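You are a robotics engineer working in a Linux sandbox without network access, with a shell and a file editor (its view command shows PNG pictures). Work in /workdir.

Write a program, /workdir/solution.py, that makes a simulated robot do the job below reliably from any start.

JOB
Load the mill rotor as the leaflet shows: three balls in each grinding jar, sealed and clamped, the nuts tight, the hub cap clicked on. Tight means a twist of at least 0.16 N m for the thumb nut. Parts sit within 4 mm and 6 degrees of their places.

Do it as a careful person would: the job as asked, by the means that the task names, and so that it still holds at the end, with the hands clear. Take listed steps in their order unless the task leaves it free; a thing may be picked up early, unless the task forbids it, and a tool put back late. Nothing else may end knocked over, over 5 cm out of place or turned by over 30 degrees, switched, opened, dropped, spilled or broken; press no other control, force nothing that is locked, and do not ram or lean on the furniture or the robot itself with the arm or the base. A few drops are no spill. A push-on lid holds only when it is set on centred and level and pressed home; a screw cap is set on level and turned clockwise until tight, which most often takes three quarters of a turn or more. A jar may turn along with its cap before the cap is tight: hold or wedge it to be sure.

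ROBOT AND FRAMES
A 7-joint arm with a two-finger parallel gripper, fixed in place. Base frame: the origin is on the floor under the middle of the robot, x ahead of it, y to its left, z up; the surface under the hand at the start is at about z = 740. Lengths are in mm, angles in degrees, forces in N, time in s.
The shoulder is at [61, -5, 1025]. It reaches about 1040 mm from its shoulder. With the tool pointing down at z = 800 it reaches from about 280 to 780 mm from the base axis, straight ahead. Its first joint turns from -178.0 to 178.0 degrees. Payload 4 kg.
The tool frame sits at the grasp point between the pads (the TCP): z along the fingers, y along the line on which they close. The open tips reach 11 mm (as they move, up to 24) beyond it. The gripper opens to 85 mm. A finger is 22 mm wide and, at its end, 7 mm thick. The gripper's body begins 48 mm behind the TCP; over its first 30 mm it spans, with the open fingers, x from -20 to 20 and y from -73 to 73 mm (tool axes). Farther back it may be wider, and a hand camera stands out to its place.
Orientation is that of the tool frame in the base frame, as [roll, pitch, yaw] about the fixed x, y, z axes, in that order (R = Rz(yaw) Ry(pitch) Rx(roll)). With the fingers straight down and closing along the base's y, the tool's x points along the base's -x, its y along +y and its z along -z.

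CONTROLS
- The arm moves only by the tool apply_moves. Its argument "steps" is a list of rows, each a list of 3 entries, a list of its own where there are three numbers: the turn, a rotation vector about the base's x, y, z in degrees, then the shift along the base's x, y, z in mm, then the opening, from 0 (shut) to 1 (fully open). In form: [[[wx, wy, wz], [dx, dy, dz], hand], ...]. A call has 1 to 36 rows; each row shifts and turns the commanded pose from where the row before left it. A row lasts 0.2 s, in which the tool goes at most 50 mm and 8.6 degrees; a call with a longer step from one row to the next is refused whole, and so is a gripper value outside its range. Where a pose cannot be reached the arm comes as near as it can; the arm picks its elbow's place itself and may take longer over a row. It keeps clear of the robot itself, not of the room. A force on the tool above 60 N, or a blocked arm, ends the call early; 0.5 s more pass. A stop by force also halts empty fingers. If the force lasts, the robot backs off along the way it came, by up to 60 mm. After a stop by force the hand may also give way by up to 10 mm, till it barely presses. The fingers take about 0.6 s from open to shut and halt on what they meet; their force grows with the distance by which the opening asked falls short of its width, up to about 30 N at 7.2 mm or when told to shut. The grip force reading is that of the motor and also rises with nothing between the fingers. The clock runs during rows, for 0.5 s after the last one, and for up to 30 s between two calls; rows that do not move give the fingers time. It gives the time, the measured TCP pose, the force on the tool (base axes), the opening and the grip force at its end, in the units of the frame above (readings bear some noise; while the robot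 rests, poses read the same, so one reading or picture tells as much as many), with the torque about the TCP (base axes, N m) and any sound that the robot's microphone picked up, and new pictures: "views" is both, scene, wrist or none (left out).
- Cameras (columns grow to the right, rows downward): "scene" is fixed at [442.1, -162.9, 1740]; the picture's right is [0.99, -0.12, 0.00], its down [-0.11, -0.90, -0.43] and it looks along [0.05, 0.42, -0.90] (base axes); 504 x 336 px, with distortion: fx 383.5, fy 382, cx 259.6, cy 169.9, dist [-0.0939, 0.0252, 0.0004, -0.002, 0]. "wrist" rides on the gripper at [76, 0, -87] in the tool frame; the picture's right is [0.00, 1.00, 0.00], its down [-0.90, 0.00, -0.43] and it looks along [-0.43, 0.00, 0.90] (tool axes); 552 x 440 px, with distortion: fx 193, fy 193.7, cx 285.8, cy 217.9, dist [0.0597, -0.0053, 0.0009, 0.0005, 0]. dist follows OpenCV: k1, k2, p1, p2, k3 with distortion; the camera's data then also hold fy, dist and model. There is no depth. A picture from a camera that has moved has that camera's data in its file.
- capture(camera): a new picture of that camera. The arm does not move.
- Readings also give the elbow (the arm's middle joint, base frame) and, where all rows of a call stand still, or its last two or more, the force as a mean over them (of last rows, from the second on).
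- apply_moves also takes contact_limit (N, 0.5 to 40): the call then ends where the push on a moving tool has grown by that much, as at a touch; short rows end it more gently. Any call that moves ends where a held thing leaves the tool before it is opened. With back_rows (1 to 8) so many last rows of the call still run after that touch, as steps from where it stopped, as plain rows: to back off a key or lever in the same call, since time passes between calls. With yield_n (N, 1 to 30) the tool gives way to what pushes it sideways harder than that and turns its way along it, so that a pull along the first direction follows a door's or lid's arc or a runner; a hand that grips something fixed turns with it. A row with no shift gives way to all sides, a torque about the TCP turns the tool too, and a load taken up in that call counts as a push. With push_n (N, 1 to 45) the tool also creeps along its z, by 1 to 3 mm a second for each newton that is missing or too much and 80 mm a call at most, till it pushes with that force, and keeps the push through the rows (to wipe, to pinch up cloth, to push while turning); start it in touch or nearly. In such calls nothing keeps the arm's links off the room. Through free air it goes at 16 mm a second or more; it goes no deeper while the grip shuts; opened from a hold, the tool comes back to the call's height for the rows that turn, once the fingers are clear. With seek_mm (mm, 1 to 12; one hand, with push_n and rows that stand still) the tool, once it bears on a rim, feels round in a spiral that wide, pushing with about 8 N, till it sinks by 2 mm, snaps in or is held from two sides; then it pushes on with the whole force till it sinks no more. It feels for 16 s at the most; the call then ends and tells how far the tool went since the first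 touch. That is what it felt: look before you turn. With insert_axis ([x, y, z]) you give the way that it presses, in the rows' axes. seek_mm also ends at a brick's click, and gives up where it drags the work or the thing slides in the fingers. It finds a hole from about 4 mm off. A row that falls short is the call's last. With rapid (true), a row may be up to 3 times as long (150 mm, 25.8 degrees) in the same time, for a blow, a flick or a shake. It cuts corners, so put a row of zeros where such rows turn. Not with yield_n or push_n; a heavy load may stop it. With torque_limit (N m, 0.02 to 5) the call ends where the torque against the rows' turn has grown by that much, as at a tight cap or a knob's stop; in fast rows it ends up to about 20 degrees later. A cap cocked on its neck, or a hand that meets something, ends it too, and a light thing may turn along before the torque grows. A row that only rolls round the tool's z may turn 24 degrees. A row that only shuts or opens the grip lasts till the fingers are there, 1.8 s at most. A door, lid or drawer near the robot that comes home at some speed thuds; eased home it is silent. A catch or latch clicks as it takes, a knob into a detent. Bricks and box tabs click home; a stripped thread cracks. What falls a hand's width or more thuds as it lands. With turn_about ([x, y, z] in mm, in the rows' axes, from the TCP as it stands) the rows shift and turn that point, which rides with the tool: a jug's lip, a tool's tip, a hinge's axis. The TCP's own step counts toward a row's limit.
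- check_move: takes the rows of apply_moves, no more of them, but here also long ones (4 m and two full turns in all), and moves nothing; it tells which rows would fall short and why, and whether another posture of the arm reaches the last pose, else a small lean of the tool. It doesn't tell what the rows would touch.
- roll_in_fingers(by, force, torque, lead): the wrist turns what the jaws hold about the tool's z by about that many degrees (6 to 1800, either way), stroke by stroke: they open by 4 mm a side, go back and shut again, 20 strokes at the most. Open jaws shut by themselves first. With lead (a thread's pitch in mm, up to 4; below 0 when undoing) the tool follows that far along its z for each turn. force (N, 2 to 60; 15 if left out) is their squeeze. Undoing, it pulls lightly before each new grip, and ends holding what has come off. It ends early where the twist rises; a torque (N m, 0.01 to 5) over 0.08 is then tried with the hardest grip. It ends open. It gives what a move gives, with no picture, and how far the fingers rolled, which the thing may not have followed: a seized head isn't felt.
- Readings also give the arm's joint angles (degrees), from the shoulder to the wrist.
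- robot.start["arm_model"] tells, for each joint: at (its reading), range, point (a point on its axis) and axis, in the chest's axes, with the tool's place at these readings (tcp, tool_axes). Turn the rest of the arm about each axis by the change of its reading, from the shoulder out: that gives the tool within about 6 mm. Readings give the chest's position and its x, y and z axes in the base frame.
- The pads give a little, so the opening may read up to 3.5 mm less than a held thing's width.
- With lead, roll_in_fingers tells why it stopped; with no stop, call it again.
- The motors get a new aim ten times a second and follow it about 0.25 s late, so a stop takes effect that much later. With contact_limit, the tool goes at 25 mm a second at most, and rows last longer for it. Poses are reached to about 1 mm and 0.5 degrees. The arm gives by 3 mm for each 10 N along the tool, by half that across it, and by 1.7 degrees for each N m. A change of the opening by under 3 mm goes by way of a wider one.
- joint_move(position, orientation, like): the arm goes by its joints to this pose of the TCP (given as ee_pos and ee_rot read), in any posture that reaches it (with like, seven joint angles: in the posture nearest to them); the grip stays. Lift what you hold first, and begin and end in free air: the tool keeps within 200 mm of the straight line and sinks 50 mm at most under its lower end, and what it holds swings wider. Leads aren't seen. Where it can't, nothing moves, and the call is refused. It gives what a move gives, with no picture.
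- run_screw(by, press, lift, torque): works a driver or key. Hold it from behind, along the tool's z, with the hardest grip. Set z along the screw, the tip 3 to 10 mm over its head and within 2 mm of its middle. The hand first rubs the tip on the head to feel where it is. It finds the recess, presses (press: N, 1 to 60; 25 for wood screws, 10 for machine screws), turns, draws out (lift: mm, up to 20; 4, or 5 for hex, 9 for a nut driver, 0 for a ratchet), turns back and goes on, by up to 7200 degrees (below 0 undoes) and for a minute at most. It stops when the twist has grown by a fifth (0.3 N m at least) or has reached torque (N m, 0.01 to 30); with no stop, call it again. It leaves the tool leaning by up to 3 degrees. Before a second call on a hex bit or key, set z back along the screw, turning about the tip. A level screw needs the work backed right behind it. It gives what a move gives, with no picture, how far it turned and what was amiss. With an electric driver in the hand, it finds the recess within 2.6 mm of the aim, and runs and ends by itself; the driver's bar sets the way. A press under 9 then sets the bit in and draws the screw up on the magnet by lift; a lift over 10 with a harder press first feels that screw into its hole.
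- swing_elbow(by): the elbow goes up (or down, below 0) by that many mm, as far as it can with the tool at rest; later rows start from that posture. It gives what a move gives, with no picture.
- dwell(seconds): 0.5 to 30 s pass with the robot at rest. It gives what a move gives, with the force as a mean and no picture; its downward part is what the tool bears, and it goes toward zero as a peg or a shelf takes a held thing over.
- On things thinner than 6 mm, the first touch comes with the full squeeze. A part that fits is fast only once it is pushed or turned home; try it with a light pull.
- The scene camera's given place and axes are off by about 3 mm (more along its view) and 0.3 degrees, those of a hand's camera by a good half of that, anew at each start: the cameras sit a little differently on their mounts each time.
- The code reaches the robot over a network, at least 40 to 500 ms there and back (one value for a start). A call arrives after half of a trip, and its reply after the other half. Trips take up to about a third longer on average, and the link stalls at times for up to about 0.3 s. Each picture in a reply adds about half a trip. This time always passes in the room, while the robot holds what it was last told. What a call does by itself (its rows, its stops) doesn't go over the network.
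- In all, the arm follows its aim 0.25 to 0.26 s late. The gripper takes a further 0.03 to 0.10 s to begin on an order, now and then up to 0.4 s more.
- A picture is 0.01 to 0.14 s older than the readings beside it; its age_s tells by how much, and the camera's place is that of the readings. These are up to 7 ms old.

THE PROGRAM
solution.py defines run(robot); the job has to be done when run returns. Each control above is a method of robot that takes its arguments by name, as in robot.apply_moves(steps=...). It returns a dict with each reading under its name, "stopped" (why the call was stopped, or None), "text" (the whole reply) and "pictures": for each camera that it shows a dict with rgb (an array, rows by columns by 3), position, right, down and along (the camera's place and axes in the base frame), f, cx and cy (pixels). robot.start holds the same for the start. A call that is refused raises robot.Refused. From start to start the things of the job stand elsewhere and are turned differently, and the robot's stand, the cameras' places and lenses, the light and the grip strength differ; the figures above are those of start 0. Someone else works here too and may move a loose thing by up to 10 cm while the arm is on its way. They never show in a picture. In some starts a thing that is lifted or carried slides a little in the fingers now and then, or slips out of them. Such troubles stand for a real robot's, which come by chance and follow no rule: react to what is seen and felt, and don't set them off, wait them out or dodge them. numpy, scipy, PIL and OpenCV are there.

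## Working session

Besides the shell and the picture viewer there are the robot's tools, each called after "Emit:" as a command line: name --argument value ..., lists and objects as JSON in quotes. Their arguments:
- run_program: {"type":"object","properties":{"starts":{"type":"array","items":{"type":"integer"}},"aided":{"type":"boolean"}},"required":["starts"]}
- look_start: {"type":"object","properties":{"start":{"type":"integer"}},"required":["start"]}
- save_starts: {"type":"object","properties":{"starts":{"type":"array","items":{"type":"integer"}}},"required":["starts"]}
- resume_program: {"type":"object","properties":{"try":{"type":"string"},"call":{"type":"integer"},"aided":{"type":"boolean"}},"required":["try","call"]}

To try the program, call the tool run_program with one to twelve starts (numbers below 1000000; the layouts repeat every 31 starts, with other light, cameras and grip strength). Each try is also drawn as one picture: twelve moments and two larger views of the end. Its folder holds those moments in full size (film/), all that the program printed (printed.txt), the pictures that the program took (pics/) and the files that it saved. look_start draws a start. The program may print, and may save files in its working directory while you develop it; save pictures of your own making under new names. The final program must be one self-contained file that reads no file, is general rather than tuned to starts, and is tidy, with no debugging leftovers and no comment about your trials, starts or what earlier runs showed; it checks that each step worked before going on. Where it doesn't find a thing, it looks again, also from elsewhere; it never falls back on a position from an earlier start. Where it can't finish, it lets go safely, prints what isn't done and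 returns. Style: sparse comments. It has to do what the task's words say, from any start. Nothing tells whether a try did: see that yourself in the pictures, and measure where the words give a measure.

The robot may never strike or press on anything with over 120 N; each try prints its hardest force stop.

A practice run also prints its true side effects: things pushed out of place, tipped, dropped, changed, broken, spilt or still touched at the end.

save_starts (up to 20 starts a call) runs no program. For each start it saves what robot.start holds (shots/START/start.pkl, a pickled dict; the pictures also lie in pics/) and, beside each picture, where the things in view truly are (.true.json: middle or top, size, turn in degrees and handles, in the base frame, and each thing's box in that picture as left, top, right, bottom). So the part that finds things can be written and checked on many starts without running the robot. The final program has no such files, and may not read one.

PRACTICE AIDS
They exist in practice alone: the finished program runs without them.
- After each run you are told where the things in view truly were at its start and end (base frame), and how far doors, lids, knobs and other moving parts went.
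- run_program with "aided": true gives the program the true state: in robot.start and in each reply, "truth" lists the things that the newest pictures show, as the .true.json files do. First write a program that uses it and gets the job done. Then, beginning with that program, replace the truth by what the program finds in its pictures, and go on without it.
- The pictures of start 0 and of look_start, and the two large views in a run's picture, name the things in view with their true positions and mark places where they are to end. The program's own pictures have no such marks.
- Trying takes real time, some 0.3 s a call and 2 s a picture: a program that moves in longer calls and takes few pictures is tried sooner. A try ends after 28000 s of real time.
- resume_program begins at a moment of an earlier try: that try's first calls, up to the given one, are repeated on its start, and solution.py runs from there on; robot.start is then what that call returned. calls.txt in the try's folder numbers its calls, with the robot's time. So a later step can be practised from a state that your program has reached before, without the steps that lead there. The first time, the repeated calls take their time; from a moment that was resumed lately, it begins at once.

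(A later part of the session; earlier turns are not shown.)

```bash
cd /workdir/dev; wc -l src/*; cat src/a_core.py src/a_parts.py
```

```text
  128 src/a_core.py
  123 src/a_parts.py
  144 src/b_view.py
  410 src/c_find.py
  146 src/d_arm.py
  194 src/e_plan.py
  590 src/f_job.py
   28 src/z_debug.py
 1763 total
"""Loads the mill rotor: hub cap, jars, balls, seal rings, lids, clamp bars and thumb nuts.

Lengths are in mm and angles in degrees. The hand's attitude is a heading (the side that its
camera is on) and a tilt (how far the fingers swing towards that heading).
"""
import math
import re
from collections import Counter, namedtuple
from contextlib import suppress
from functools import lru_cache, partial
from itertools import product

import cv2
import numpy as np
from scipy import ndimage
from scipy.spatial.transform import Rotation

UP = np.array([0., 0., 1.])
TABLE = 740.
SHOULDER = np.array([60., 0., 1025.])
NEAREST, FARTHEST, MOST_ROLL = 255., 727., 150.
LINKS = UPPER_ARM, FOREARM, WRIST_TO_TCP = 420.8, 314.4, 309.5
FULL_GAP = 85.3


# ---------------------------------------------------------------- geometry

def rot(vector):
    return Rotation.from_rotvec(np.radians(vector)).as_matrix()


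def way(angle):
    a = np.radians(angle)
    return np.stack([np.cos(a), np.sin(a), 0 * a], -1)


def wrap(angle, period=360.):
    return (angle + period / 2) % period - period / 2


def azimuth(p):
    return math.degrees(math.atan2(p[1] - SHOULDER[1], p[0] - SHOULDER[0]))


def apart(p, q):
    return math.hypot(p[0] - q[0], p[1] - q[1])


def at_height(p, height):
    return np.array([p[0], p[1], TABLE + height])


class Pose(namedtuple('Pose', 'tcp heading tilt')):
    @property
    def axes(self):
        c, s = math.cos(math.radians(self.heading)), math.sin(math.radians(self.heading))
        ct, st = math.cos(math.radians(self.tilt)), math.sin(math.radians(self.tilt))
        return np.array([[c * ct, s, c * st], [s * ct, -c, s * st], [st, 0., -ct]])

    @property
    def wrist(self):
        """The wrist's place as seen from the shoulder."""
        return self.tcp - WRIST_TO_TCP * self.axes[:, 2] - SHOULDER

    @property
    def strain(self):
        """A cost for a wrist that, with the elbow up, is nearly straight, bent back or bent too far."""
        wrist, span = self.wrist, np.linalg.norm(self.wrist)
        slope = math.asin(wrist[2] / span) - math.acos((span ** 2 + FOREARM ** 2 - UPPER_ARM ** 2) / (2 * span * FOREARM))
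        x, y, z = (math.cos(slope) * way(azimuth(wrist + SHOULDER)) + math.sin(slope) * UP) @ self.axes
        bend, roll = math.degrees(math.atan2(math.hypot(x, y), z)), math.degrees(math.atan2(y, x))
        twist = abs(wrap(roll - self.heading + azimuth(self.tcp)))
        return max(22 - bend, 0) / 8 + max(bend - 100, 0) / 3 + max(twist - 60, 0) / 40

    def shifted(self, shift):
        return self._replace(tcp=self.tcp + shift)

    def at_level(self, z):
        return self.shifted(UP * (z - self.tcp[2]))

    def towards(self, other, share):
        return Pose(*(a + (b - a) * share for a, b in zip(self, other)))

    def reachable(self, margin=0.):
        return (NEAREST <= np.linalg.norm(self.wrist) <= FARTHEST - margin
                and abs(self.heading - azimuth(self.tcp)) <= MOST_ROLL)

    def within_reach(self):
        """The nearest pose on the same level that the arm can take."""
        level, rise = self.wrist * [1, 1, 0], self.wrist[2]
        least, most = (math.sqrt(max(r ** 2 - rise ** 2, 0)) for r in (NEAREST + 10, FARTHEST - 2))
        return self.shifted(level * (np.clip(np.linalg.norm(level), least, most) / np.linalg.norm(level) - 1))


def tip_depth(gap):
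    """How far the finger tips stand beyond the TCP at this opening."""
    return math.sqrt(57.15 ** 2 - (gap / 2 - 5.3) ** 2) - 32.39


def hand_boxes(gap, shut=None):
    """Boxes (x0, x1, y0, y1, z0, z1) that hold the hand, and its fingers' sweep down to shut."""
    shut = gap if shut is None else shut
    tip, inner, outer = tip_depth(shut), shut / 2, gap / 2
    boxes = [(-20, 20, -40, 40, -90, -48), (66, 100, -15, 15, -112, -82), (38, 75, -15, 15, -125, -105),
             (38, 80, -45, 45, -160, -130), (-55, -38, -20, 20, -125, -85), (-38, 38, -38, 38, -160, -85),
             (-45, 45, -45, 45, -330, -160)]
    knuckle, joint = np.array([63 + gap / 12, -70 - gap / 3.5]), np.array([outer + 32, tip_depth(gap) - 57])
    links = [(half, inner, outer + thick, tip - high, tip - low)
             for half, thick, low, high in ((11, 7.5, 0, 16), (11, 13, 16, 30), (14, 22, 30, 44), (20, 31, 44, 110))]
    links += [(14, outer + 24, y, -102, z + 12) for y, z in np.linspace(joint, knuckle, 5)[1:]]
    return boxes + [(-half, half, *ys, z0, z1) for half, y0, y1, z0, z1 in links for ys in ((y0, y1), (-y1, -y0))]


def circle(radius, z, x=0., y=0., side=0, count=None):
    """Outline rows: point, tangent and the side it counts on (1 facing the eye, -1 away, 0 both)."""
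    count = count or int(np.clip(radius * 2.5, 16, 120))
    angles = np.arange(count) * 360. / count
    return np.hstack([way(angles) * radius + [x, y, z], way(angles + 90), np.full((count, 1), side)])


def segment(a, b, count, side=0):
    a, b = np.array(a, float), np.array(b, float)
    return np.hstack([np.linspace(a, b, count), np.tile([*(b - a) / np.linalg.norm(b - a), side], (count, 1))])


def placed(outline, foot, axes=np.eye(3)):
    return np.hstack([outline[:, :3] @ axes.T + foot, outline[:, 3:6] @ axes.T, outline[:, 6:]])


# ---------------------------------------------------------------- the parts

# outline: the edges that show while it is upright; grips: (width, lowest tip height);
# looks: (tint, height, inner radius, outer radius, wanted);
# sections: (radius, bottom, top), the widest first; bores: (radius, height)
Kind = namedtuple('Kind', 'name count radius height outline looks grips sections bores')

BAR_HALF, BAR_HOLE = 56., 43.
BAR_CORNERS = np.array([(11, -52, 0), (11, 52, 0), (7, 56, 0), (-7, 56, 0),
                        (-11, 52, 0), (-11, -52, 0), (-7, -56, 0), (7, -56, 0)], float)
BAR_OUTLINE = np.vstack([segment(BAR_CORNERS[i] + z * UP, BAR_CORNERS[i + 1] + z * UP, (24, 8)[i // 2 % 2], side)
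                         for i in (0, 2, 4, 6) for z, side in ((11.5, -1), (.5, 1))]
                        + [circle(5.1, 12, 0, y) for y in (-BAR_HOLE, BAR_HOLE)])

CAP = Kind('hub cap', 1, 12, 18, np.vstack([circle(11.6, 16.5, side=-1), circle(11.8, .5, side=1)]),
           [('blue', 16, 0, 10, True), ('blue', 16, 16, 22, False)],
           [(24, 3)], [(12, 0, 18)], [(4, 0)])
JAR = Kind('jar', 2, 26, 55, np.vstack([circle(20, 55), circle(17.7, 55), circle(26, 43.7, side=1)]),
           [('pale', 55, 17.5, 20.5, True), ('white', 55, 11, 15.5, False), ('table', 55, 0, 16, False),
            ('pale', 44, 30, 36, False)],
           [(52, 18), (52, 28)], [(25.9, 0, 43.7), (20.2, 43.7, 54.8)], [(17.7, 54.8)])
BALL = Kind('ball', 6, 8, 16, None, None, [(16, 2)], [(8, 0, 16)], None)
RING = Kind('seal ring', 2, 27, 5,
            np.vstack([circle(27, 4.5, side=-1), circle(27, .5, side=1), circle(21.9, 5, side=1)]),
            [('red', 4, 22.5, 26.5, True), ('red', 4, 0, 17, False)],
            [(54, -1.7), (54, 1.5)], [(27, 0, 5)], [(21.9, 0), (21.9, 5)])
LID = Kind('lid', 2, 26.5, 22, np.vstack([circle(25.2, 14.3), circle(13.4, 21.8, side=1)]),
           [('pale', 14, 0, 20, True), ('pale', 14, 22, 24.5, True), ('pale', 14, 28, 33, False)],
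           [(27.5, 15.2)], [(25.8, 0, 13.7), (13.7, 13.7, 22)], [(22.5, 0)])
BAR = Kind('clamp bar', 2, 11, 12, BAR_OUTLINE,
           [('dark', 12, 0, 10, True), ('dark', 12, 16, 22, False)],
           [(22, 2)], None, None)
NUT = Kind('thumb nut', 4, 14.4, 16, np.vstack([circle(14.2, 16), circle(4.2, 16)]),
           [('brass', 16, 6, 13, True), ('brass', 16, 18, 24, False)],
           [(28.5, 3)], [(14.2, 5, 16), (8.5, 0, 5)], [(4.2, 0), (4.2, 16)])
KINDS = (JAR, BAR, LID, RING, NUT, CAP, BALL)

TRAY_SIZES, TRAY_TOP, HOLDER_TOP = ((136, 80), (146, 64)), 8., 16.
ROTOR_RADIUS, DISC_TOP, STATION, POST, STUD_TOP = 100., 22., 58., 43., 116.
ROTOR_RIM = circle(ROTOR_RADIUS, DISC_TOP, side=-1)
STATIONS = [(x, 0.) for x in (-STATION, STATION)]
STUDS = [(x, y) for x in (-STATION, STATION) for y in (POST, -POST)]
ROTOR_OUTLINE = np.vstack([ROTOR_RIM, circle(12.4, 39.1)]
                          + [circle(r, 36, *at, count=50) for r in (26.7, 32.2) for at in STATIONS]
                          + [circle(2.8, STUD_TOP, *at) for at in STUDS])
ROTOR_COLUMNS = ([((0, 0), ROTOR_RADIUS, DISC_TOP), ((0, 0), 12.4, 39), ((0, 0), 3.4, 46)]
                 + [(at, 32.2, 36) for at in STATIONS]
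                 + [(at, radius, top) for at in STUDS for radius, top in ((6, 95), (3, STUD_TOP))])

# height: of the part's foot in its place; lead: how far above that it meets its guide;
# push: the force that seats it; guide: the outline to aim at
Seat = namedtuple('Seat', 'kind spot height lead push guide')
JAR_MOUTH = np.vstack([circle(20, 79), circle(17.7, 79)])
SEATS = ([Seat(CAP, (0., 0.), 40, 6, 16, None)]
         + [Seat(JAR, at, 24, 12, 8, np.vstack([circle(26.7, 36), circle(32.2, 36)])) for at in STATIONS]
         + [Seat(BALL, at, 80, 0, 0, JAR_MOUTH) for at in STATIONS for _ in range(3)]
         + [Seat(RING, at, 68, 11, 4, JAR_MOUTH) for at in STATIONS]
         + [Seat(LID, at, 73, 6, 12, JAR_MOUTH) for at in STATIONS]
         + [Seat(BAR, at, 95, 21, 4, None) for at in STATIONS]
         + [Seat(NUT, at, STUD_TOP, 0, 3, circle(2.8, STUD_TOP)) for at in STUDS])


class Part:
    """The foot is the middle of a part's underside. A part that has tumbled leans towards its yaw;
    one that may have is suspect."""

    def __init__(self, kind, foot, yaw=0., score=0., lean=0.):
        self.kind, self.foot, self.yaw, self.score, self.lean = kind, np.array(foot, float), yaw, score, lean
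        self.suspect = bool(lean)

    @classmethod
    def resting(cls, kind, spot, yaw, lean):
        """A part with its middle over a spot, and its lowest point on the spot's level."""
        part = cls(kind, 0 * UP, yaw, 0., lean)
        part.foot = spot - part.ground
        return part

    @property
    def axes(self):
        return rot(UP * self.yaw) @ rot([0, self.lean, 0])

    @property
    def middle(self):
        return self.foot + self.axes[:, 2] * self.kind.height / 2

    @property
    def ground(self):
        """The point under its middle, level with its lowest point."""
        return np.r_[self.middle[:2], self.shell()[:, 2].min()]

    @property
    def top(self):
        return self.shell()[:, 2].max()

    def is_still(self, old):
        """Whether this is a part that was found before, unchanged."""
        return self.kind is old.kind and apart(self.foot, old.foot) < 2 and self.score > max(.8 * old.score, .3)

    def distance(self, points):
        """Level distance of points from the part's axis, or from a bar's middle line."""
        d = points[..., :2] - self.middle[:2]
        along, half = way(self.yaw)[:2], apart(self.foot, self.middle)
        if self.kind is BAR:
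            along, half = way(self.yaw + 90)[:2], BAR_HALF - 7
        return np.linalg.norm(d - np.clip(d @ along, -half, half)[..., None] * along, axis=-1)

    def shell(self):
        """Points along the part's edges."""
        if self.kind is BAR:
            edge = np.vstack([np.linspace(a, b, 24) for a, b in zip(BAR_CORNERS, np.roll(BAR_CORNERS, 1, 0))])
            edges = [edge, edge + UP * BAR.height]
        else:
            edges = [circle(radius, z)[:, :3] for radius, *ends in self.kind.sections for z in ends]
        return np.vstack(edges) @ self.axes.T + self.foot


class Rotor(namedtuple('Rotor', 'centre yaw')):
    def point(self, spot, height):
        return self.centre + rot(UP * self.yaw) @ [*spot, height]

    def part_in(self, seat):
        return Part(seat.kind, self.point(seat.spot, seat.height), self.yaw)
```

```bash
cd /workdir/dev; cat src/b_view.py src/c_find.py
```

```text
# ---------------------------------------------------------------- pictures

def sample(image, uv):
    flat = uv.reshape(-1, 2).astype(np.float32)
    padded = np.vstack([flat, np.zeros((-len(flat) % 1024, 2), np.float32)]).reshape(-1, 1024, 2)
    out = cv2.remap(image, padded, None, cv2.INTER_LINEAR, borderMode=cv2.BORDER_CONSTANT)
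    return out.reshape(-1, *image.shape[2:])[:len(flat)].reshape(*uv.shape[:-1], *image.shape[2:])


def ramp(x, zero, one):
    return np.clip((x - zero) / (one - zero), 0, 1).astype(np.float32)


TINTS = {
    'table': lambda warm, rosy, light: ramp(warm, .2, .12) * ramp(warm, -.35, -.25),
    'grey': lambda warm, rosy, light: (ramp(warm, .08, .18) * ramp(warm, .65, .5) * ramp(rosy - warm / 2, -.13, -.07)
                                       * ramp(light, -.5, -.3) * ramp(light, .85, .7)),
    'pale': lambda warm, rosy, light: ramp(warm, .1, .18) * ramp(warm, .55, .42) * ramp(light, -.15, .1),
    'white': lambda warm, rosy, light: ramp(warm, .1, .18) * ramp(warm, .7, .55) * ramp(light, .25, .45),
    'dark': lambda warm, rosy, light: ramp(warm, .1, .2) * ramp(warm, .6, .5) * ramp(light, .05, -.25),
    'yellow': lambda warm, rosy, light: ramp(warm - rosy, .45, .65),
    'brass': lambda warm, rosy, light: np.maximum(ramp(warm - rosy, .45, .65), .5 * ramp(light, .52, .62)),
    'red': lambda warm, rosy, light: ramp(rosy, .35, .55) * ramp(warm - rosy, .6, .45),
    'blue': lambda warm, rosy, light: ramp(warm, -.2, -.35),
}


class View:
    """A picture and its camera. The hand's camera is placed by the arm's readings and its mount."""

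    def __init__(self, picture, tcp=None, axes=None, gap=None, mount=None):
        self.picture, self.tcp, self.tool = picture, tcp, axes
        self.rgb = cv2.GaussianBlur(picture['rgb'].astype(np.float32), (0, 0), .6)
        self.free = np.zeros(self.rgb.shape[:2], np.float32)
        self.free[3:-3, 3:-3] = 1
        if mount is None:
            self.eye = np.array(picture['position'], float)
            self.axes = np.array([picture['right'], picture['down'], picture['along']], float).T
        else:
            self.set_mount(mount)
            self.mask_hand(gap)

    def balance(self, table=None):
        """Expresses the colours against the table's, of which the logarithm is given."""
        log = np.log(self.rgb + 6) - (np.zeros(3) if table is None else table).astype(np.float32)
        warm, rosy, light = log[..., 0] - log[..., 2], log[..., 0] - log[..., 1], log[..., 1]
        on_table = (abs(warm) < .1) & (self.free > 0)
        if on_table.sum() > 2000:
            light = light - np.median(light[on_table])
        if table is not None:
            warm = np.where(light > .4, np.maximum(warm, .3 * ramp(light, .4, .55)), warm)
        self.colours = np.dstack([warm, rosy, light, self.free])
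        return self

    def tint(self, name, points):
        """How much the points show a tint, and how good the view of them is."""
        *colour, free = np.moveaxis(sample(self.colours, self.project(points)), -1, 0)
        back = self.eye - points
        square = (back ** 2).sum(-1)
        steep = back[..., 2] ** 2 / square
        return TINTS[name](*colour), (free > .99) * (steep > .25) * steep ** 2 * 1e5 / square

    def set_mount(self, mount):
        self.eye, self.axes = self.tcp + self.tool @ mount[:3], self.tool @ rot(mount[3:])

    def mask_hand(self, gap):
        for x0, x1, y0, y1, z0, z1 in hand_boxes(gap):
            if z1 > -60:
                corners = np.array([(x, y, z) for x in (x0, x1) for y in (y0, y1) for z in (max(z0, -85), z1)])
                self.hide(self.tcp + corners @ self.tool.T)

    def hide(self, points):
        """Leaves out the part of the picture that these points enclose."""
        border = cv2.convexHull(np.round(self.project(points, fold=True)).astype(np.int32))
        cv2.fillConvexPoly(self.free, border, 0.)
        cv2.polylines(self.free, [border], True, 0., 4)

    def project(self, points, fold=False):
        q = (points - self.eye) @ self.axes
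        depth = np.maximum(q[..., 2], np.linalg.norm(q[..., :2], axis=-1) / 20 + 1e-3)
        x, y = q[..., 0] / depth, q[..., 1] / depth
        r = np.minimum(x * x + y * y, 5.)
        pic = self.picture
        k1, k2, p1, p2, k3 = pic.get('dist', (0,) * 5)
        g = 1 + r * (k1 + r * (k2 + r * k3))
        u = pic['f'] * (x * g + 2 * p1 * x * y + p2 * (r + 2 * x * x)) + pic['cx']
        v = pic.get('fy', pic['f']) * (y * g + p1 * (r + 2 * y * y) + 2 * p2 * x * y) + pic['cy']
        uv = np.stack([u, v], -1)
        return uv if fold else np.where((r < 5)[..., None], uv, -99.)

    def sees(self, points):
        return sample(self.free, self.project(points)) > .99

    def normals(self, outline):
        uv = self.project(outline[..., :3])
        t = self.project(outline[..., :3] + .1 * outline[..., 3:6]) - uv
        t /= np.linalg.norm(t, axis=-1, keepdims=True) + 1e-9
        back = self.eye - outline[..., :3]
        facing = back[..., 0] * outline[..., 4] - back[..., 1] * outline[..., 3]
        seen = (sample(self.free, uv) > .99) & (facing * outline[..., 6] >= 0)
        return uv, np.stack([t[..., 1], -t[..., 0]], -1), seen

    def edge_strength(self, outlines, blur=.6):
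        """For each of several outlines, how well edges run along it, give or take so many pixels."""
        uv, normal, seen = self.normals(outlines)
        across, along = (np.linalg.norm(sample(self.rgb, uv + blur * d) - sample(self.rgb, uv - blur * d), axis=-1)
                         for d in (normal, normal[..., ::-1] * [1, -1]))
        return (seen * np.maximum(across - along, 0) / (across + 10)).sum(-1) / np.maximum(seen.sum(-1), 12)

    def edges(self, outline, window):
        """The strongest edge within so many pixels across each point of an outline."""
        uv, normal, seen = self.normals(outline)
        steps = np.arange(-window - .75, window + .76, .25)
        profile = sample(self.rgb, uv[:, None] + steps[None, :, None] * normal[:, None])
        slope = np.linalg.norm(profile[:, 4:] - profile[:, :-4], axis=2)
        best = slope.argmax(1)
        k, rows = np.clip(best, 1, slope.shape[1] - 2), np.arange(len(uv))
        a, b, c = slope[rows, k - 1], slope[rows, k], slope[rows, k + 1]
        shift = steps[k + 2] + .25 * np.clip((a - c) / (2 * (a - 2 * b + c) - 1e-9), -1, 1)
        return uv + shift[:, None] * normal, normal, seen & (k == best) & (b > 7), seen


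def fit_edges(views, outline_of, guess, spread, windows=(3, 2, 1.5, 1, 1)):
    """Fits outline_of(x, view) to the edges; gives x and the share of the outline that lies on one."""
    x = guess = np.array(guess, float)
    prior = np.array(spread, float) ** -2.

    def misses(x, found):
        return np.concatenate([((v.project(outline_of(x, v)[:, :3]) - uv) * normal).sum(1)[good]
                               for v, (uv, normal, good, _) in zip(views, found)])

    for window in windows:
        found = [v.edges(outline_of(x, v), window) for v in views]
        miss = misses(x, found)
        jacobian = np.stack([(misses(x + d, found) - miss) / .01 for d in .01 * np.eye(len(x))], 1)
        step = 0 * x
        for scale in np.geomspace(window, .25, 8):
            weighted = jacobian.T * 2 / (1 + ((miss + jacobian @ step) / scale) ** 2)
            step = -np.linalg.solve(weighted @ jacobian + np.diag(prior), weighted @ miss + prior * (x - guess))
        x = x + step
    seen = sum(f[3].sum() for f in found)
    return x, (abs(misses(x, found)) < .6).sum() / max(seen, 12)


# ---------------------------------------------------------------- finding things

class Grid:
    """A square of level cells."""

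    def __init__(self, centre, half, cell):
        self.origin, self.cell = np.array(centre[:2]) - half, cell
        steps = np.arange(0, 2 * half + 1e-6, cell)
        self.xy = np.stack(np.meshgrid(*(o + steps for o in self.origin), indexing='ij'), -1)

    def points(self, height):
        return np.dstack([self.xy, np.full(self.xy.shape[:2], TABLE + height)])

    def read(self, image, points):
        index = np.clip(np.round((points[..., :2] - self.origin) / self.cell).astype(int), 0, len(image) - 1)
        return image[index[..., 0], index[..., 1]]

    def window(self, centre, half):
        low, high = (np.maximum((centre[:2] + d - self.origin) / self.cell, 0).astype(int) for d in (-half, half))
        return slice(low[0], high[0]), slice(low[1], high[1])

    def disc(self, radius):
        return cv2.getStructuringElement(cv2.MORPH_ELLIPSE, (2 * round(radius / self.cell) + 1,) * 2)

    def widened(self, mask, margin):
        return cv2.dilate(mask.astype(np.uint8), self.disc(margin)) > 0

    def mosaic(self, views, tint, height):
        """A tint on a level plane, as the views' weighted mean, and the weight."""
        shares, weights = np.array([v.tint(tint, self.points(height)) for v in views]).swapaxes(0, 1)
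        return (shares * weights).sum(0) / (weights.sum(0) + 1e-6), weights.sum(0)

    def open_table(self, views, height):
        """Cells through which some view shows the bare table."""
        found = [v.tint('table', self.points(height)) for v in views]
        return np.any([(share > .6) & (weight > 0) for share, weight in found], 0)

    def band_mean(self, image, shape, inner, outer):
        reach = round((outer + (BAR_HALF if shape.kind is BAR else 0)) / self.cell) + 1
        distance = shape.distance(Grid((0, 0), reach * self.cell, self.cell).xy)
        kernel = np.clip(np.minimum(distance - inner + self.cell * (inner == 0), outer - distance)
                         / self.cell + .5, 0, 1)
        return cv2.filter2D(image.astype(np.float32), -1, kernel / kernel.sum())

    def peaks(self, score, least, spacing, most):
        tops = np.argwhere((score >= cv2.dilate(score, self.disc(spacing))) & (score > least))
        return sorted(map(tuple, tops), key=lambda i: -score[i])[:most]


def level_shifts(reach, step):
    return Grid((0, 0), reach, step).points(-TABLE).reshape(-1, 3)


def best_shift(views, outline, shifts):
    """The shift that lays an outline best on the edges in the views."""
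    outlines = outline + np.pad(shifts, ((0, 0), (0, 4)))[:, None]
    return shifts[np.sum([v.edge_strength(outlines) for v in views], 0).argmax()]


def best_views(views, point):
    weights = [v.tint('table', point[None])[1][0] for v in views]
    return [views[k] for k in np.argsort(weights)[-4:] if weights[k] > .1 * max(weights)]


def fit_upright(part, views, reach=0, spread=(3, 3, .01)):
    """Fits a part that stands upright to the edges in the views; gives the share that fits."""
    def outline_of(x, view):
        return placed(part.kind.outline, x[:3], rot(UP * x[3]))

    x = np.array([*part.foot, part.yaw])
    for windows in ((3, 2), (1.5, 1.2, 1, 1)) if part.kind is BAR else ((2, 1.5, 1.2, 1, 1),):
        if reach:
            x[:3] += best_shift(views, outline_of(x, None), level_shifts(reach, .8))
        x, share = fit_edges(views, outline_of, x, [*spread, 5 if part.kind is BAR else .01], windows)
    part.foot, part.yaw = x[:3], x[3]
    return share


def outline_from(part, eye):
    """The edges and flanks of a round part that show from an eye, in the part's own frame."""
    kind, eye = part.kind, (eye - part.foot) @ part.axes
    rows = [circle(radius, z, count=40) for radius, *ends in kind.sections for z in ends]
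    rows += [circle(radius, z, count=20) for radius, z in kind.bores]
    for (radius, bottom, top), side in product(kind.sections, (-1, 1)):
        angle = math.atan2(eye[1], eye[0]) + side * math.acos(radius / max(math.hypot(*eye[:2]), radius))
        flank = radius * way(math.degrees(angle))
        rows.append(segment(flank + (bottom + 1) * UP, flank + (top - 1) * UP, round(8 * (top - bottom) / kind.radius)))
    rows = np.vstack(rows)
    rays = eye - rows[:, :3]
    probes = rows[:, :3] + np.geomspace(1, 40, 8)[:, None, None] * rays / np.linalg.norm(rays, axis=1, keepdims=True)
    off_axis, along = np.linalg.norm(probes[..., :2], axis=-1), probes[..., 2]
    return rows[~np.any([(off_axis < radius - .1) & (bottom < along) & (along < top)
                         for radius, bottom, top in kind.sections], (0, 1))]


def fit_attitude(part, views, windows):
    """Fits a round part's place and axis to the edges in the views, and scores it."""
    outlines = {view: outline_from(part, view.eye) - np.r_[UP * part.kind.height / 2, np.zeros(4)] for view in views}
    axes = part.axes
    x, share = fit_edges(views, lambda x, view: placed(outlines[view], x[:3], axes @ rot([*x[3:], 0])),
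                         [*part.middle, 0, 0], [4, 4, 1, 10, 10], windows)
    axis = axes @ rot([*x[3:], 0]) @ UP
    return Part(part.kind, x[:3] - axis * part.kind.height / 2, math.degrees(math.atan2(axis[1], axis[0])), share,
                math.degrees(math.acos(axis[2])))


def find_anyhow(views, kind, spot, reach):
    """The round part, in whatever attitude, that best explains the edges near a spot on its rest."""
    def slid(spot, yaw, lean, reach, step):
        part, shifts = Part.resting(kind, spot, yaw, lean), np.pad(level_shifts(reach, step), ((0, 0), (0, 4)))
        strength = sum(v.edge_strength(placed(outline_from(part, v.eye), part.foot, part.axes)[::2] + shifts[:, None],
                                       .8 * step * v.picture['f'] / np.linalg.norm(v.eye - spot)) for v in views)
        return Part(kind, part.foot + shifts[strength.argmax(), :3], yaw, strength.max(), lean)

    views, step = best_views(views, spot + UP * kind.radius), 1 + kind.radius / 12
    if not views:
        return Part(kind, spot)
    guesses, fits = [], []
    for lean, count in ((0, 1), (25, 12), (50, 18), (90, 30), (130, 18), (155, 12), (180, 1)):
        turned = [slid(spot, yaw, lean, reach, step) for yaw in np.arange(0, 360, 360 / count)]
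        guesses += sorted(turned, key=lambda p: -p.score)[:1 + count // 6]
    for guess in guesses:
        under = at_height(guess.middle, spot[2] - TABLE)
        part = max((slid(under, guess.yaw + turn, guess.lean, 2 * step, step / 3) for turn in (0, -4, 4)),
                   key=lambda p: p.score)
        part = fit_attitude(fit_attitude(part, views, (3, 2.5, 2)), views, (2, 1.5, 1.2, 1))
        part.score *= float(ramp(abs(part.ground[2] - spot[2]), 6, 2))
        part.score *= 1 if abs(wrap(part.lean, 90)) < 12 or kind is RING else .85
        if kind is JAR and part.lean < 12:  # its flank mirrors the table, but its rim is plain to see
            part.score = max(part.score, .6 * fit_upright(Part(kind, at_height(part.middle, spot[2] - TABLE)), views))
        fits.append(part)
    log('anyhow', kind.name, spot, *[f'{p.score:.2f}/{p.lean:.0f}/{p.yaw:.0f}' for p in sorted(fits, key=lambda p: -p.score)[:6]])  #DBG
    best = max(fits, key=lambda p: p.score)
    yaw, lean = (best.yaw + 180, 180 - best.lean) if kind is RING and best.lean > 90 else (best.yaw, best.lean)
    square = 5 if kind is RING else 12
< truncated 67 characters >e lean
    part = Part.resting(kind, at_height(best.middle, spot[2] - TABLE), yaw, lean)
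    part.score = best.score
    return part


def ball_likeness(view, centres):
    """A ball is a grey disc with a glint in it and something else all round it."""
    rays = view.eye - centres
    rays /= np.linalg.norm(rays, axis=1, keepdims=True)
    side = np.cross(rays, view.axes[:, 0])
    side /= np.linalg.norm(side, axis=1, keepdims=True)
    frames = np.stack([side, np.cross(rays, side), rays], 1)
    rings = np.stack([circle(r, 0, count=16)[:, :3] for r in (1, 2.5, 4, 6, 11)])
    colours = sample(view.colours, view.project(centres[:, None, None] + rings @ frames[:, None]))
    core, body, around = colours[:, :3], colours[:, 3], colours[:, 4]
    glint = ramp(core[..., 2].max((1, 2)) - body[..., 2].max(1), .04, .28)
    grey = TINTS['grey'](*np.moveaxis(body[..., :3], -1, 0)).mean(1)
    contrast = ramp(np.linalg.norm((body - around) * [1, 0, .6, 0], axis=-1), .05, .16).mean(1)
    return glint * grey ** 2 * contrast


def find_balls(views, grid, rest, allowed):
    """Balls that rest at a height, the likeliest first."""
    def likeness(centres):
        weights = np.sqrt([view.tint('grey', centres)[1] for view in views])
        total = np.zeros(len(centres))
        for view, weight in zip(views, weights):
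            if weight.any():
                total[weight > 0] += weight[weight > 0] * ball_likeness(view, centres[weight > 0])
        return total / (weights.sum(0) + .15)

    height, found = rest + BALL.radius, []
    cells = allowed & (grid.mosaic(views, 'grey', height)[0] + grid.mosaic(views, 'white', height)[0] > .4)
    score = np.zeros(cells.shape, np.float32)
    if cells.any():
        score[cells] = likeness(grid.points(height)[cells])
    for i in grid.peaks(score, .06, BALL.radius, 20):
        centres = Grid(grid.xy[i], 3, .5).points(height).reshape(-1, 3)
        fine = likeness(centres)
        found.append(Part(BALL, centres[fine >= .8 * fine.max()].mean(0) - BALL.radius * UP, 0, fine.max()))
    return distinct(found)


def balls_in(view, jar):
    """Seen from above, each ball in a jar is a bright spot with a dark ring all round it."""
    grid = Grid(jar.foot, 14, .5)
    centres = grid.points(jar.foot[2] - TABLE + 11)[:, :, None]
    core, ring = (sample(view.colours, view.project(centres + circle(r, 0)[:, :3]))[..., 2] for r in (1, 5.5))
    spots = (core.mean(-1) - ring.max(-1)) * (jar.distance(grid.xy) < 13.5)
    log('spots', [round(float(spots[i]), 2) for i in grid.peaks(spots, .02, 10, 5)])  #DBG
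    return len(grid.peaks(spots, .22, 10, 3))


def ring_is_cocked(view, foot):
    """A ring that has not gone down shows red over the jar's mouth or well outside it."""
    shares = [view.tint('red', foot + circle(radius, z)[:, :3]) for radius, z in ((19, 11), (32, 2.5))]
    return sum((share * (weight > 0)).mean() for share, weight in shares) > .1


def find_parts(views, grid, kind, rest, allowed=True, reach=0):
    """Parts of a kind that stand upright at a height, the likeliest first."""
    if kind is BALL:
        return find_balls(views, grid, rest, allowed)
    mosaics = {key: grid.mosaic(views, key[0], rest + key[1]) for key in {look[:2] for look in kind.looks}}
    yaws = np.arange(0, 180, 6.) if kind is BAR else [0.]
    scores = np.ones((len(yaws), *grid.xy.shape[:2]), np.float32)
    for score, yaw in zip(scores, yaws):
        shape = Part(kind, (0, 0, 0), yaw)
        for tint, height, inner, outer, wanted in kind.looks:
            share, weight = mosaics[tint, height]
            seen = grid.band_mean(weight > 0, shape, inner, outer)
            mean = grid.band_mean(share, shape, inner, outer) / np.maximum(seen, .4)
            score *= (mean if wanted else 1 - mean) * (seen > .3)
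    best, found = scores.max(0) * allowed, []
    for i in grid.peaks(best, .15, kind.radius, 4 * kind.count + 6):
        part = Part(kind, at_height(grid.xy[i], rest), yaws[scores[:, i[0], i[1]].argmax()])
        good = best_views(views, part.foot + UP * kind.height)
        if good:
            share = fit_upright(part, good, reach)
            part.score = share * math.sqrt(best[i])
            part.dbg = (round(share, 2), round(float(best[i]), 2), len(good))  #DBG
            found.append(part)
    return distinct(found)


def distinct(parts):
    kept = []
    for part in sorted(parts, key=lambda p: -p.score):
        if all(p.distance(part.middle) > .7 * (p.kind.radius + part.kind.radius) for p in kept):
            kept.append(part)
    return kept


def spot_rotor(views):
    """The middle of the largest yellow disc, roughly, or None."""
    grid = Grid(SHOULDER + [450, 0, 0], 700, 5)
    yellow = np.max([share * (weight > 0) for share, weight in
                     (v.tint('yellow', grid.points(DISC_TOP)) for v in views)], 0)
    shape = Part(NUT, (0, 0, 0))
    score = grid.band_mean(yellow, shape, 0, ROTOR_RADIUS) - grid.band_mean(yellow, shape, 110, 130)
    tops = grid.peaks(score, .2, ROTOR_RADIUS, 1)
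    return at_height(grid.xy[tops[0]], 0) if tops else None


def table_colour(views, centre):
    """The logarithm of the table's colour: the bluer half of what surrounds the rotor."""
    points = np.vstack([circle(r, 0)[:, :3] for r in range(125, 230, 5)]) + centre
    log = np.log(np.vstack([sample(v.rgb, v.project(points))[v.sees(points)] for v in views]) + 6)
    blue = log[:, 2] - log[:, 0]
    return np.median(log[blue > np.median(blue)], 0)


def rotor_yaw(views, centre):
    """The direction in which the two sockets break the disc's yellow."""
    band = np.vstack([circle(29.5, 36, x) for x in (-STATION, STATION)])[:, :3]
    yaws = np.arange(0, 180, 1.)
    points = np.array([band @ rot(UP * yaw).T + centre for yaw in yaws])
    shares, weights = np.array([v.tint('yellow', points) for v in views]).swapaxes(0, 1)
    yellow = (shares * weights).sum((0, 2)) / (weights.sum((0, 2)) + 1e-6)
    return yaws[ndimage.gaussian_filter1d(yellow, 2, mode='wrap').argmin()]


def find_leaflet(views, centre):
    """The direction from the rotor square to the leaflet's foot, and that foot's distance."""
    grid = Grid(centre, 360, 2)
    table, white = grid.mosaic(views, 'table', 0)[0], grid.mosaic(views, 'white', 0)[0]
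    best = (-1, 0, 0)
    depths = np.arange(104, 260, 2.)
    for angle in azimuth(centre) + np.arange(-110, 110, 1.):
        line = centre + depths[:, None, None] * way(angle) + np.linspace(-180, 180, 60)[:, None] * way(angle + 90)
        step = 3 * way(angle)
        score = (grid.read(table, line - step) * grid.read(white, line + step) * grid.read(white, line + 12 * step))
        best = max(best, (score.mean(1).max(), angle, depths[score.mean(1).argmax()]))
    return best[1:] if best[0] > .15 else None


def find_trays(views, grid, allowed):
    """The cells under the light trays that balls and rings are laid out on."""
    def beyond(xy, size, yaw):
        return (abs(xy @ rot(UP * yaw)[:2, :2]) - np.divide(size, 2)).max(-1)

    light = np.minimum(grid.mosaic(views, 'pale', TRAY_TOP)[0] + grid.mosaic(views, 'white', TRAY_TOP)[0]
                       + grid.mosaic(views, 'red', HOLDER_TOP)[0], 1).astype(np.float32)
    trays, offsets = np.zeros(light.shape, bool), Grid((0, 0), 46 * grid.cell, grid.cell).xy
    for size in TRAY_SIZES:
        free, matches = allowed & ~grid.widened(trays, 20), []
        for yaw in range(0, 180, 2):
            inside, widened = (ramp(beyond(offsets, size, yaw) - margin, 1, -1) for margin in (0, 8))
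            score = free * cv2.filter2D(light, -1, inside / inside.sum() - (widened - inside) / (widened - inside).sum())
            matches.append((score.max(), yaw, score.argmax()))
        score, yaw, cell = max(matches)
        log('tray', size, round(float(score), 2), yaw, grid.xy.reshape(-1, 2)[cell])  #DBG
        if score > .4:
            trays |= beyond(grid.xy - grid.xy.reshape(-1, 2)[cell], size, yaw) < 1
    return trays


def leaflet_heights(grid, centre, leaflet, bare, table):
    """Leaflets lean back from the first one's line or from behind it, wherever the table does not go on."""
    direction, foot = leaflet
    depth, across = ((grid.xy - centre[:2]) @ way(direction + a)[:2] for a in (0, -90))
    columns = np.round((across - across.min()) / grid.cell).astype(int)
    heights, count = np.zeros(bare.shape, np.float32), columns.max() + 1
    for line in foot + np.arange(0, 70, 6):
        strip = (depth > line + 2) & (depth < line + 30)
        shut = np.bincount(columns[strip], ~bare[strip], count) >= .6 * np.bincount(columns[strip], None, count)
        shut[:columns[table].min() + 8] = False
        behind = ndimage.binary_opening(shut, iterations=15, border_value=1)[columns] & (depth > line - 2)
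        heights[behind] = np.maximum(heights, np.minimum((depth - line + 4) * math.sqrt(3), 275))[behind]
    return heights


def hull(mask):
    filled = np.zeros(mask.shape, np.uint8)
    cv2.fillConvexPoly(filled, cv2.convexHull(cv2.findNonZero(mask.astype(np.uint8))), 1)
    return filled > 0


def opened(mask, disc):
    return cv2.morphologyEx(mask.astype(np.uint8), cv2.MORPH_OPEN, disc) > 0


class Bench:
    """What a set of views shows: the loose parts, and the heights of all that stands around them.
    Given the first such survey, it also looks for parts that have fallen since."""

    def __init__(self, views, rotor, leaflet, wanted, doubted, first=None):
        self.views, centre = views, rotor.centre
        grid = self.grid = Grid(centre, 520, 2)
        from_rotor = np.linalg.norm(grid.xy - centre[:2], axis=-1)
        bare = grid.open_table(views, 0)
        labels = ndimage.label(opened(bare, grid.disc(6)))[0]
        table = self.table = hull(labels == np.bincount(labels[labels > 0]).argmax())
        self.heights = leaflet_heights(grid, centre, leaflet, bare, table)
        behind = self.heights > 0
        covered = table & ~bare & ~behind & (from_rotor > ROTOR_RADIUS + 4)
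        near = (grid.widened(table, 6) & ~behind & (from_rotor > ROTOR_RADIUS - 10)
                & (np.linalg.norm(grid.xy - SHOULDER[:2], axis=-1) < FARTHEST + WRIST_TO_TCP))
        self.trays = find_trays(views, grid, near)
        on_tray = grid.widened(self.trays, 2)
        on_disc = np.all([np.linalg.norm(grid.xy - rotor.point(at, 0)[:2], axis=-1) > 36 for at in STATIONS], 0)
        on_disc &= (from_rotor < ROTOR_RADIUS) & (from_rotor > 20) & (first is not None)
        self.rests = {0: near, TRAY_TOP: on_tray & near, HOLDER_TOP: on_tray & near, DISC_TOP: on_disc}

        def keep(kind, found):
            for part in found:
                part.score *= .6 ** sum(p.kind is kind and apart(p.middle, part.middle) < 12
                                        and abs(p.ground[2] - part.ground[2]) < 4 for p in doubted)
            others = [p for p in self.parts if p.kind is not kind]
            self.dbg = {**getattr(self, 'dbg', {}), kind.name: distinct(found)}  #DBG
            self.parts = others + [p for p in distinct(found)
                                   if p.score > .2 and p in distinct(others + [p])][:wanted[kind.name]]

        self.parts = []
        for kind in (kind for kind in KINDS if wanted[kind.name]):
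            keep(kind, [part for rest, where in self.rests.items() if where.any() and (rest != HOLDER_TOP or kind is RING)
                        for part in find_parts(views, grid, kind, rest, where)])
        for kind in (kind for kind in KINDS if first and kind.bores and wanted[kind.name]):
            keep(kind, self.reconsider(kind, wanted[kind.name], first, near | on_disc))

        self.as_found = [Part(p.kind, p.foot, p.yaw, p.score) for p in self.parts]
        for part in self.parts:
            covered &= part.distance(grid.xy) > part.kind.radius + 5
        covered = opened(covered & ~on_tray, grid.disc(4))
        for height in range(8, 57, 8):
            self.heights[covered] = np.maximum(self.heights[covered], height)
            covered &= ~grid.open_table(views, height)
        self.heights[self.trays] = np.maximum(self.heights[self.trays], TRAY_TOP)

    def rests_at(self, point):
        """The heights of what a part may be resting on there."""
        return [rest for rest, where in self.rests.items() if self.grid.read(where, point)] or [0]

    def find_fallen(self, views, kind, spot, reach):
        found = [find_anyhow(views, kind, at_height(spot, rest), reach) for rest in self.rests_at(spot)]
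        return max(found, key=lambda part: part.score)

    def reconsider(self, kind, count, first, allowed):
        """The parts of a round kind, in any attitude wherever things have changed since the first survey."""
        def filled(views):
            heights = (min(1.5 * kind.radius, 2 * kind.height), kind.height)
            tint = {NUT.name: 'brass', CAP.name: 'blue', RING.name: 'red'}.get(kind.name)
            if tint:
                return np.array([grid.mosaic(views, tint, height)[0] for height in heights])
            mosaics = [(grid.mosaic(views, 'table', height), grid.mosaic(views, 'yellow', height)) for height in heights]
            return np.array([(1 - table - yellow) * (weight > 0) for (table, weight), (yellow, _) in mosaics])

        def weighed(part, least):
            part.score *= max(float(ramp(grid.read(fresh, part.middle), .05, .2)), least)
            return part

        grid, found = self.grid, []
        unchanged = {part: old for part, old in product(self.parts, first.as_found) if part.is_still(old)}
        fixed = np.all([old.distance(grid.xy) > old.kind.radius + 8
                        for old in first.as_found if old not in unchanged.values()], 0)
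        inner, outer = (.7, 1.05) if kind is RING else (0, .7)
        fresh = np.max([grid.band_mean(gain, Part(kind, 0 * UP), inner * kind.radius, outer * kind.radius)
                        for gain in filled(self.views) - fixed * filled(first.views)], 0) * allowed
        for part in (p for p in self.parts if p.kind is kind):
            if part not in unchanged:
                other = weighed(self.find_fallen(self.views, kind, part.foot, 8), 0)
                part = other if other.lean and other.score > .42 else weighed(part, .6)
            found.append(part)
        searched = [part for part in self.parts + found if part.score > .4 or part in unchanged]
        for _ in range(5):
            untried = fresh * np.all([p.distance(grid.xy) > p.kind.radius + .6 * kind.radius for p in searched], 0)
            if sum(part.score > .4 or part in unchanged for part in distinct(found)) >= count or untried.max() < .1:
                break
            spot = at_height(grid.xy[np.unravel_index(untried.argmax(), fresh.shape)], 0)
            log('fresh', kind.name, spot, untried.max())  #DBG
            found.append(weighed(self.find_fallen(self.views, kind, spot, .8 * kind.radius), 0))
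            searched += [found[-1], Part(BALL, spot)]
        return found
```

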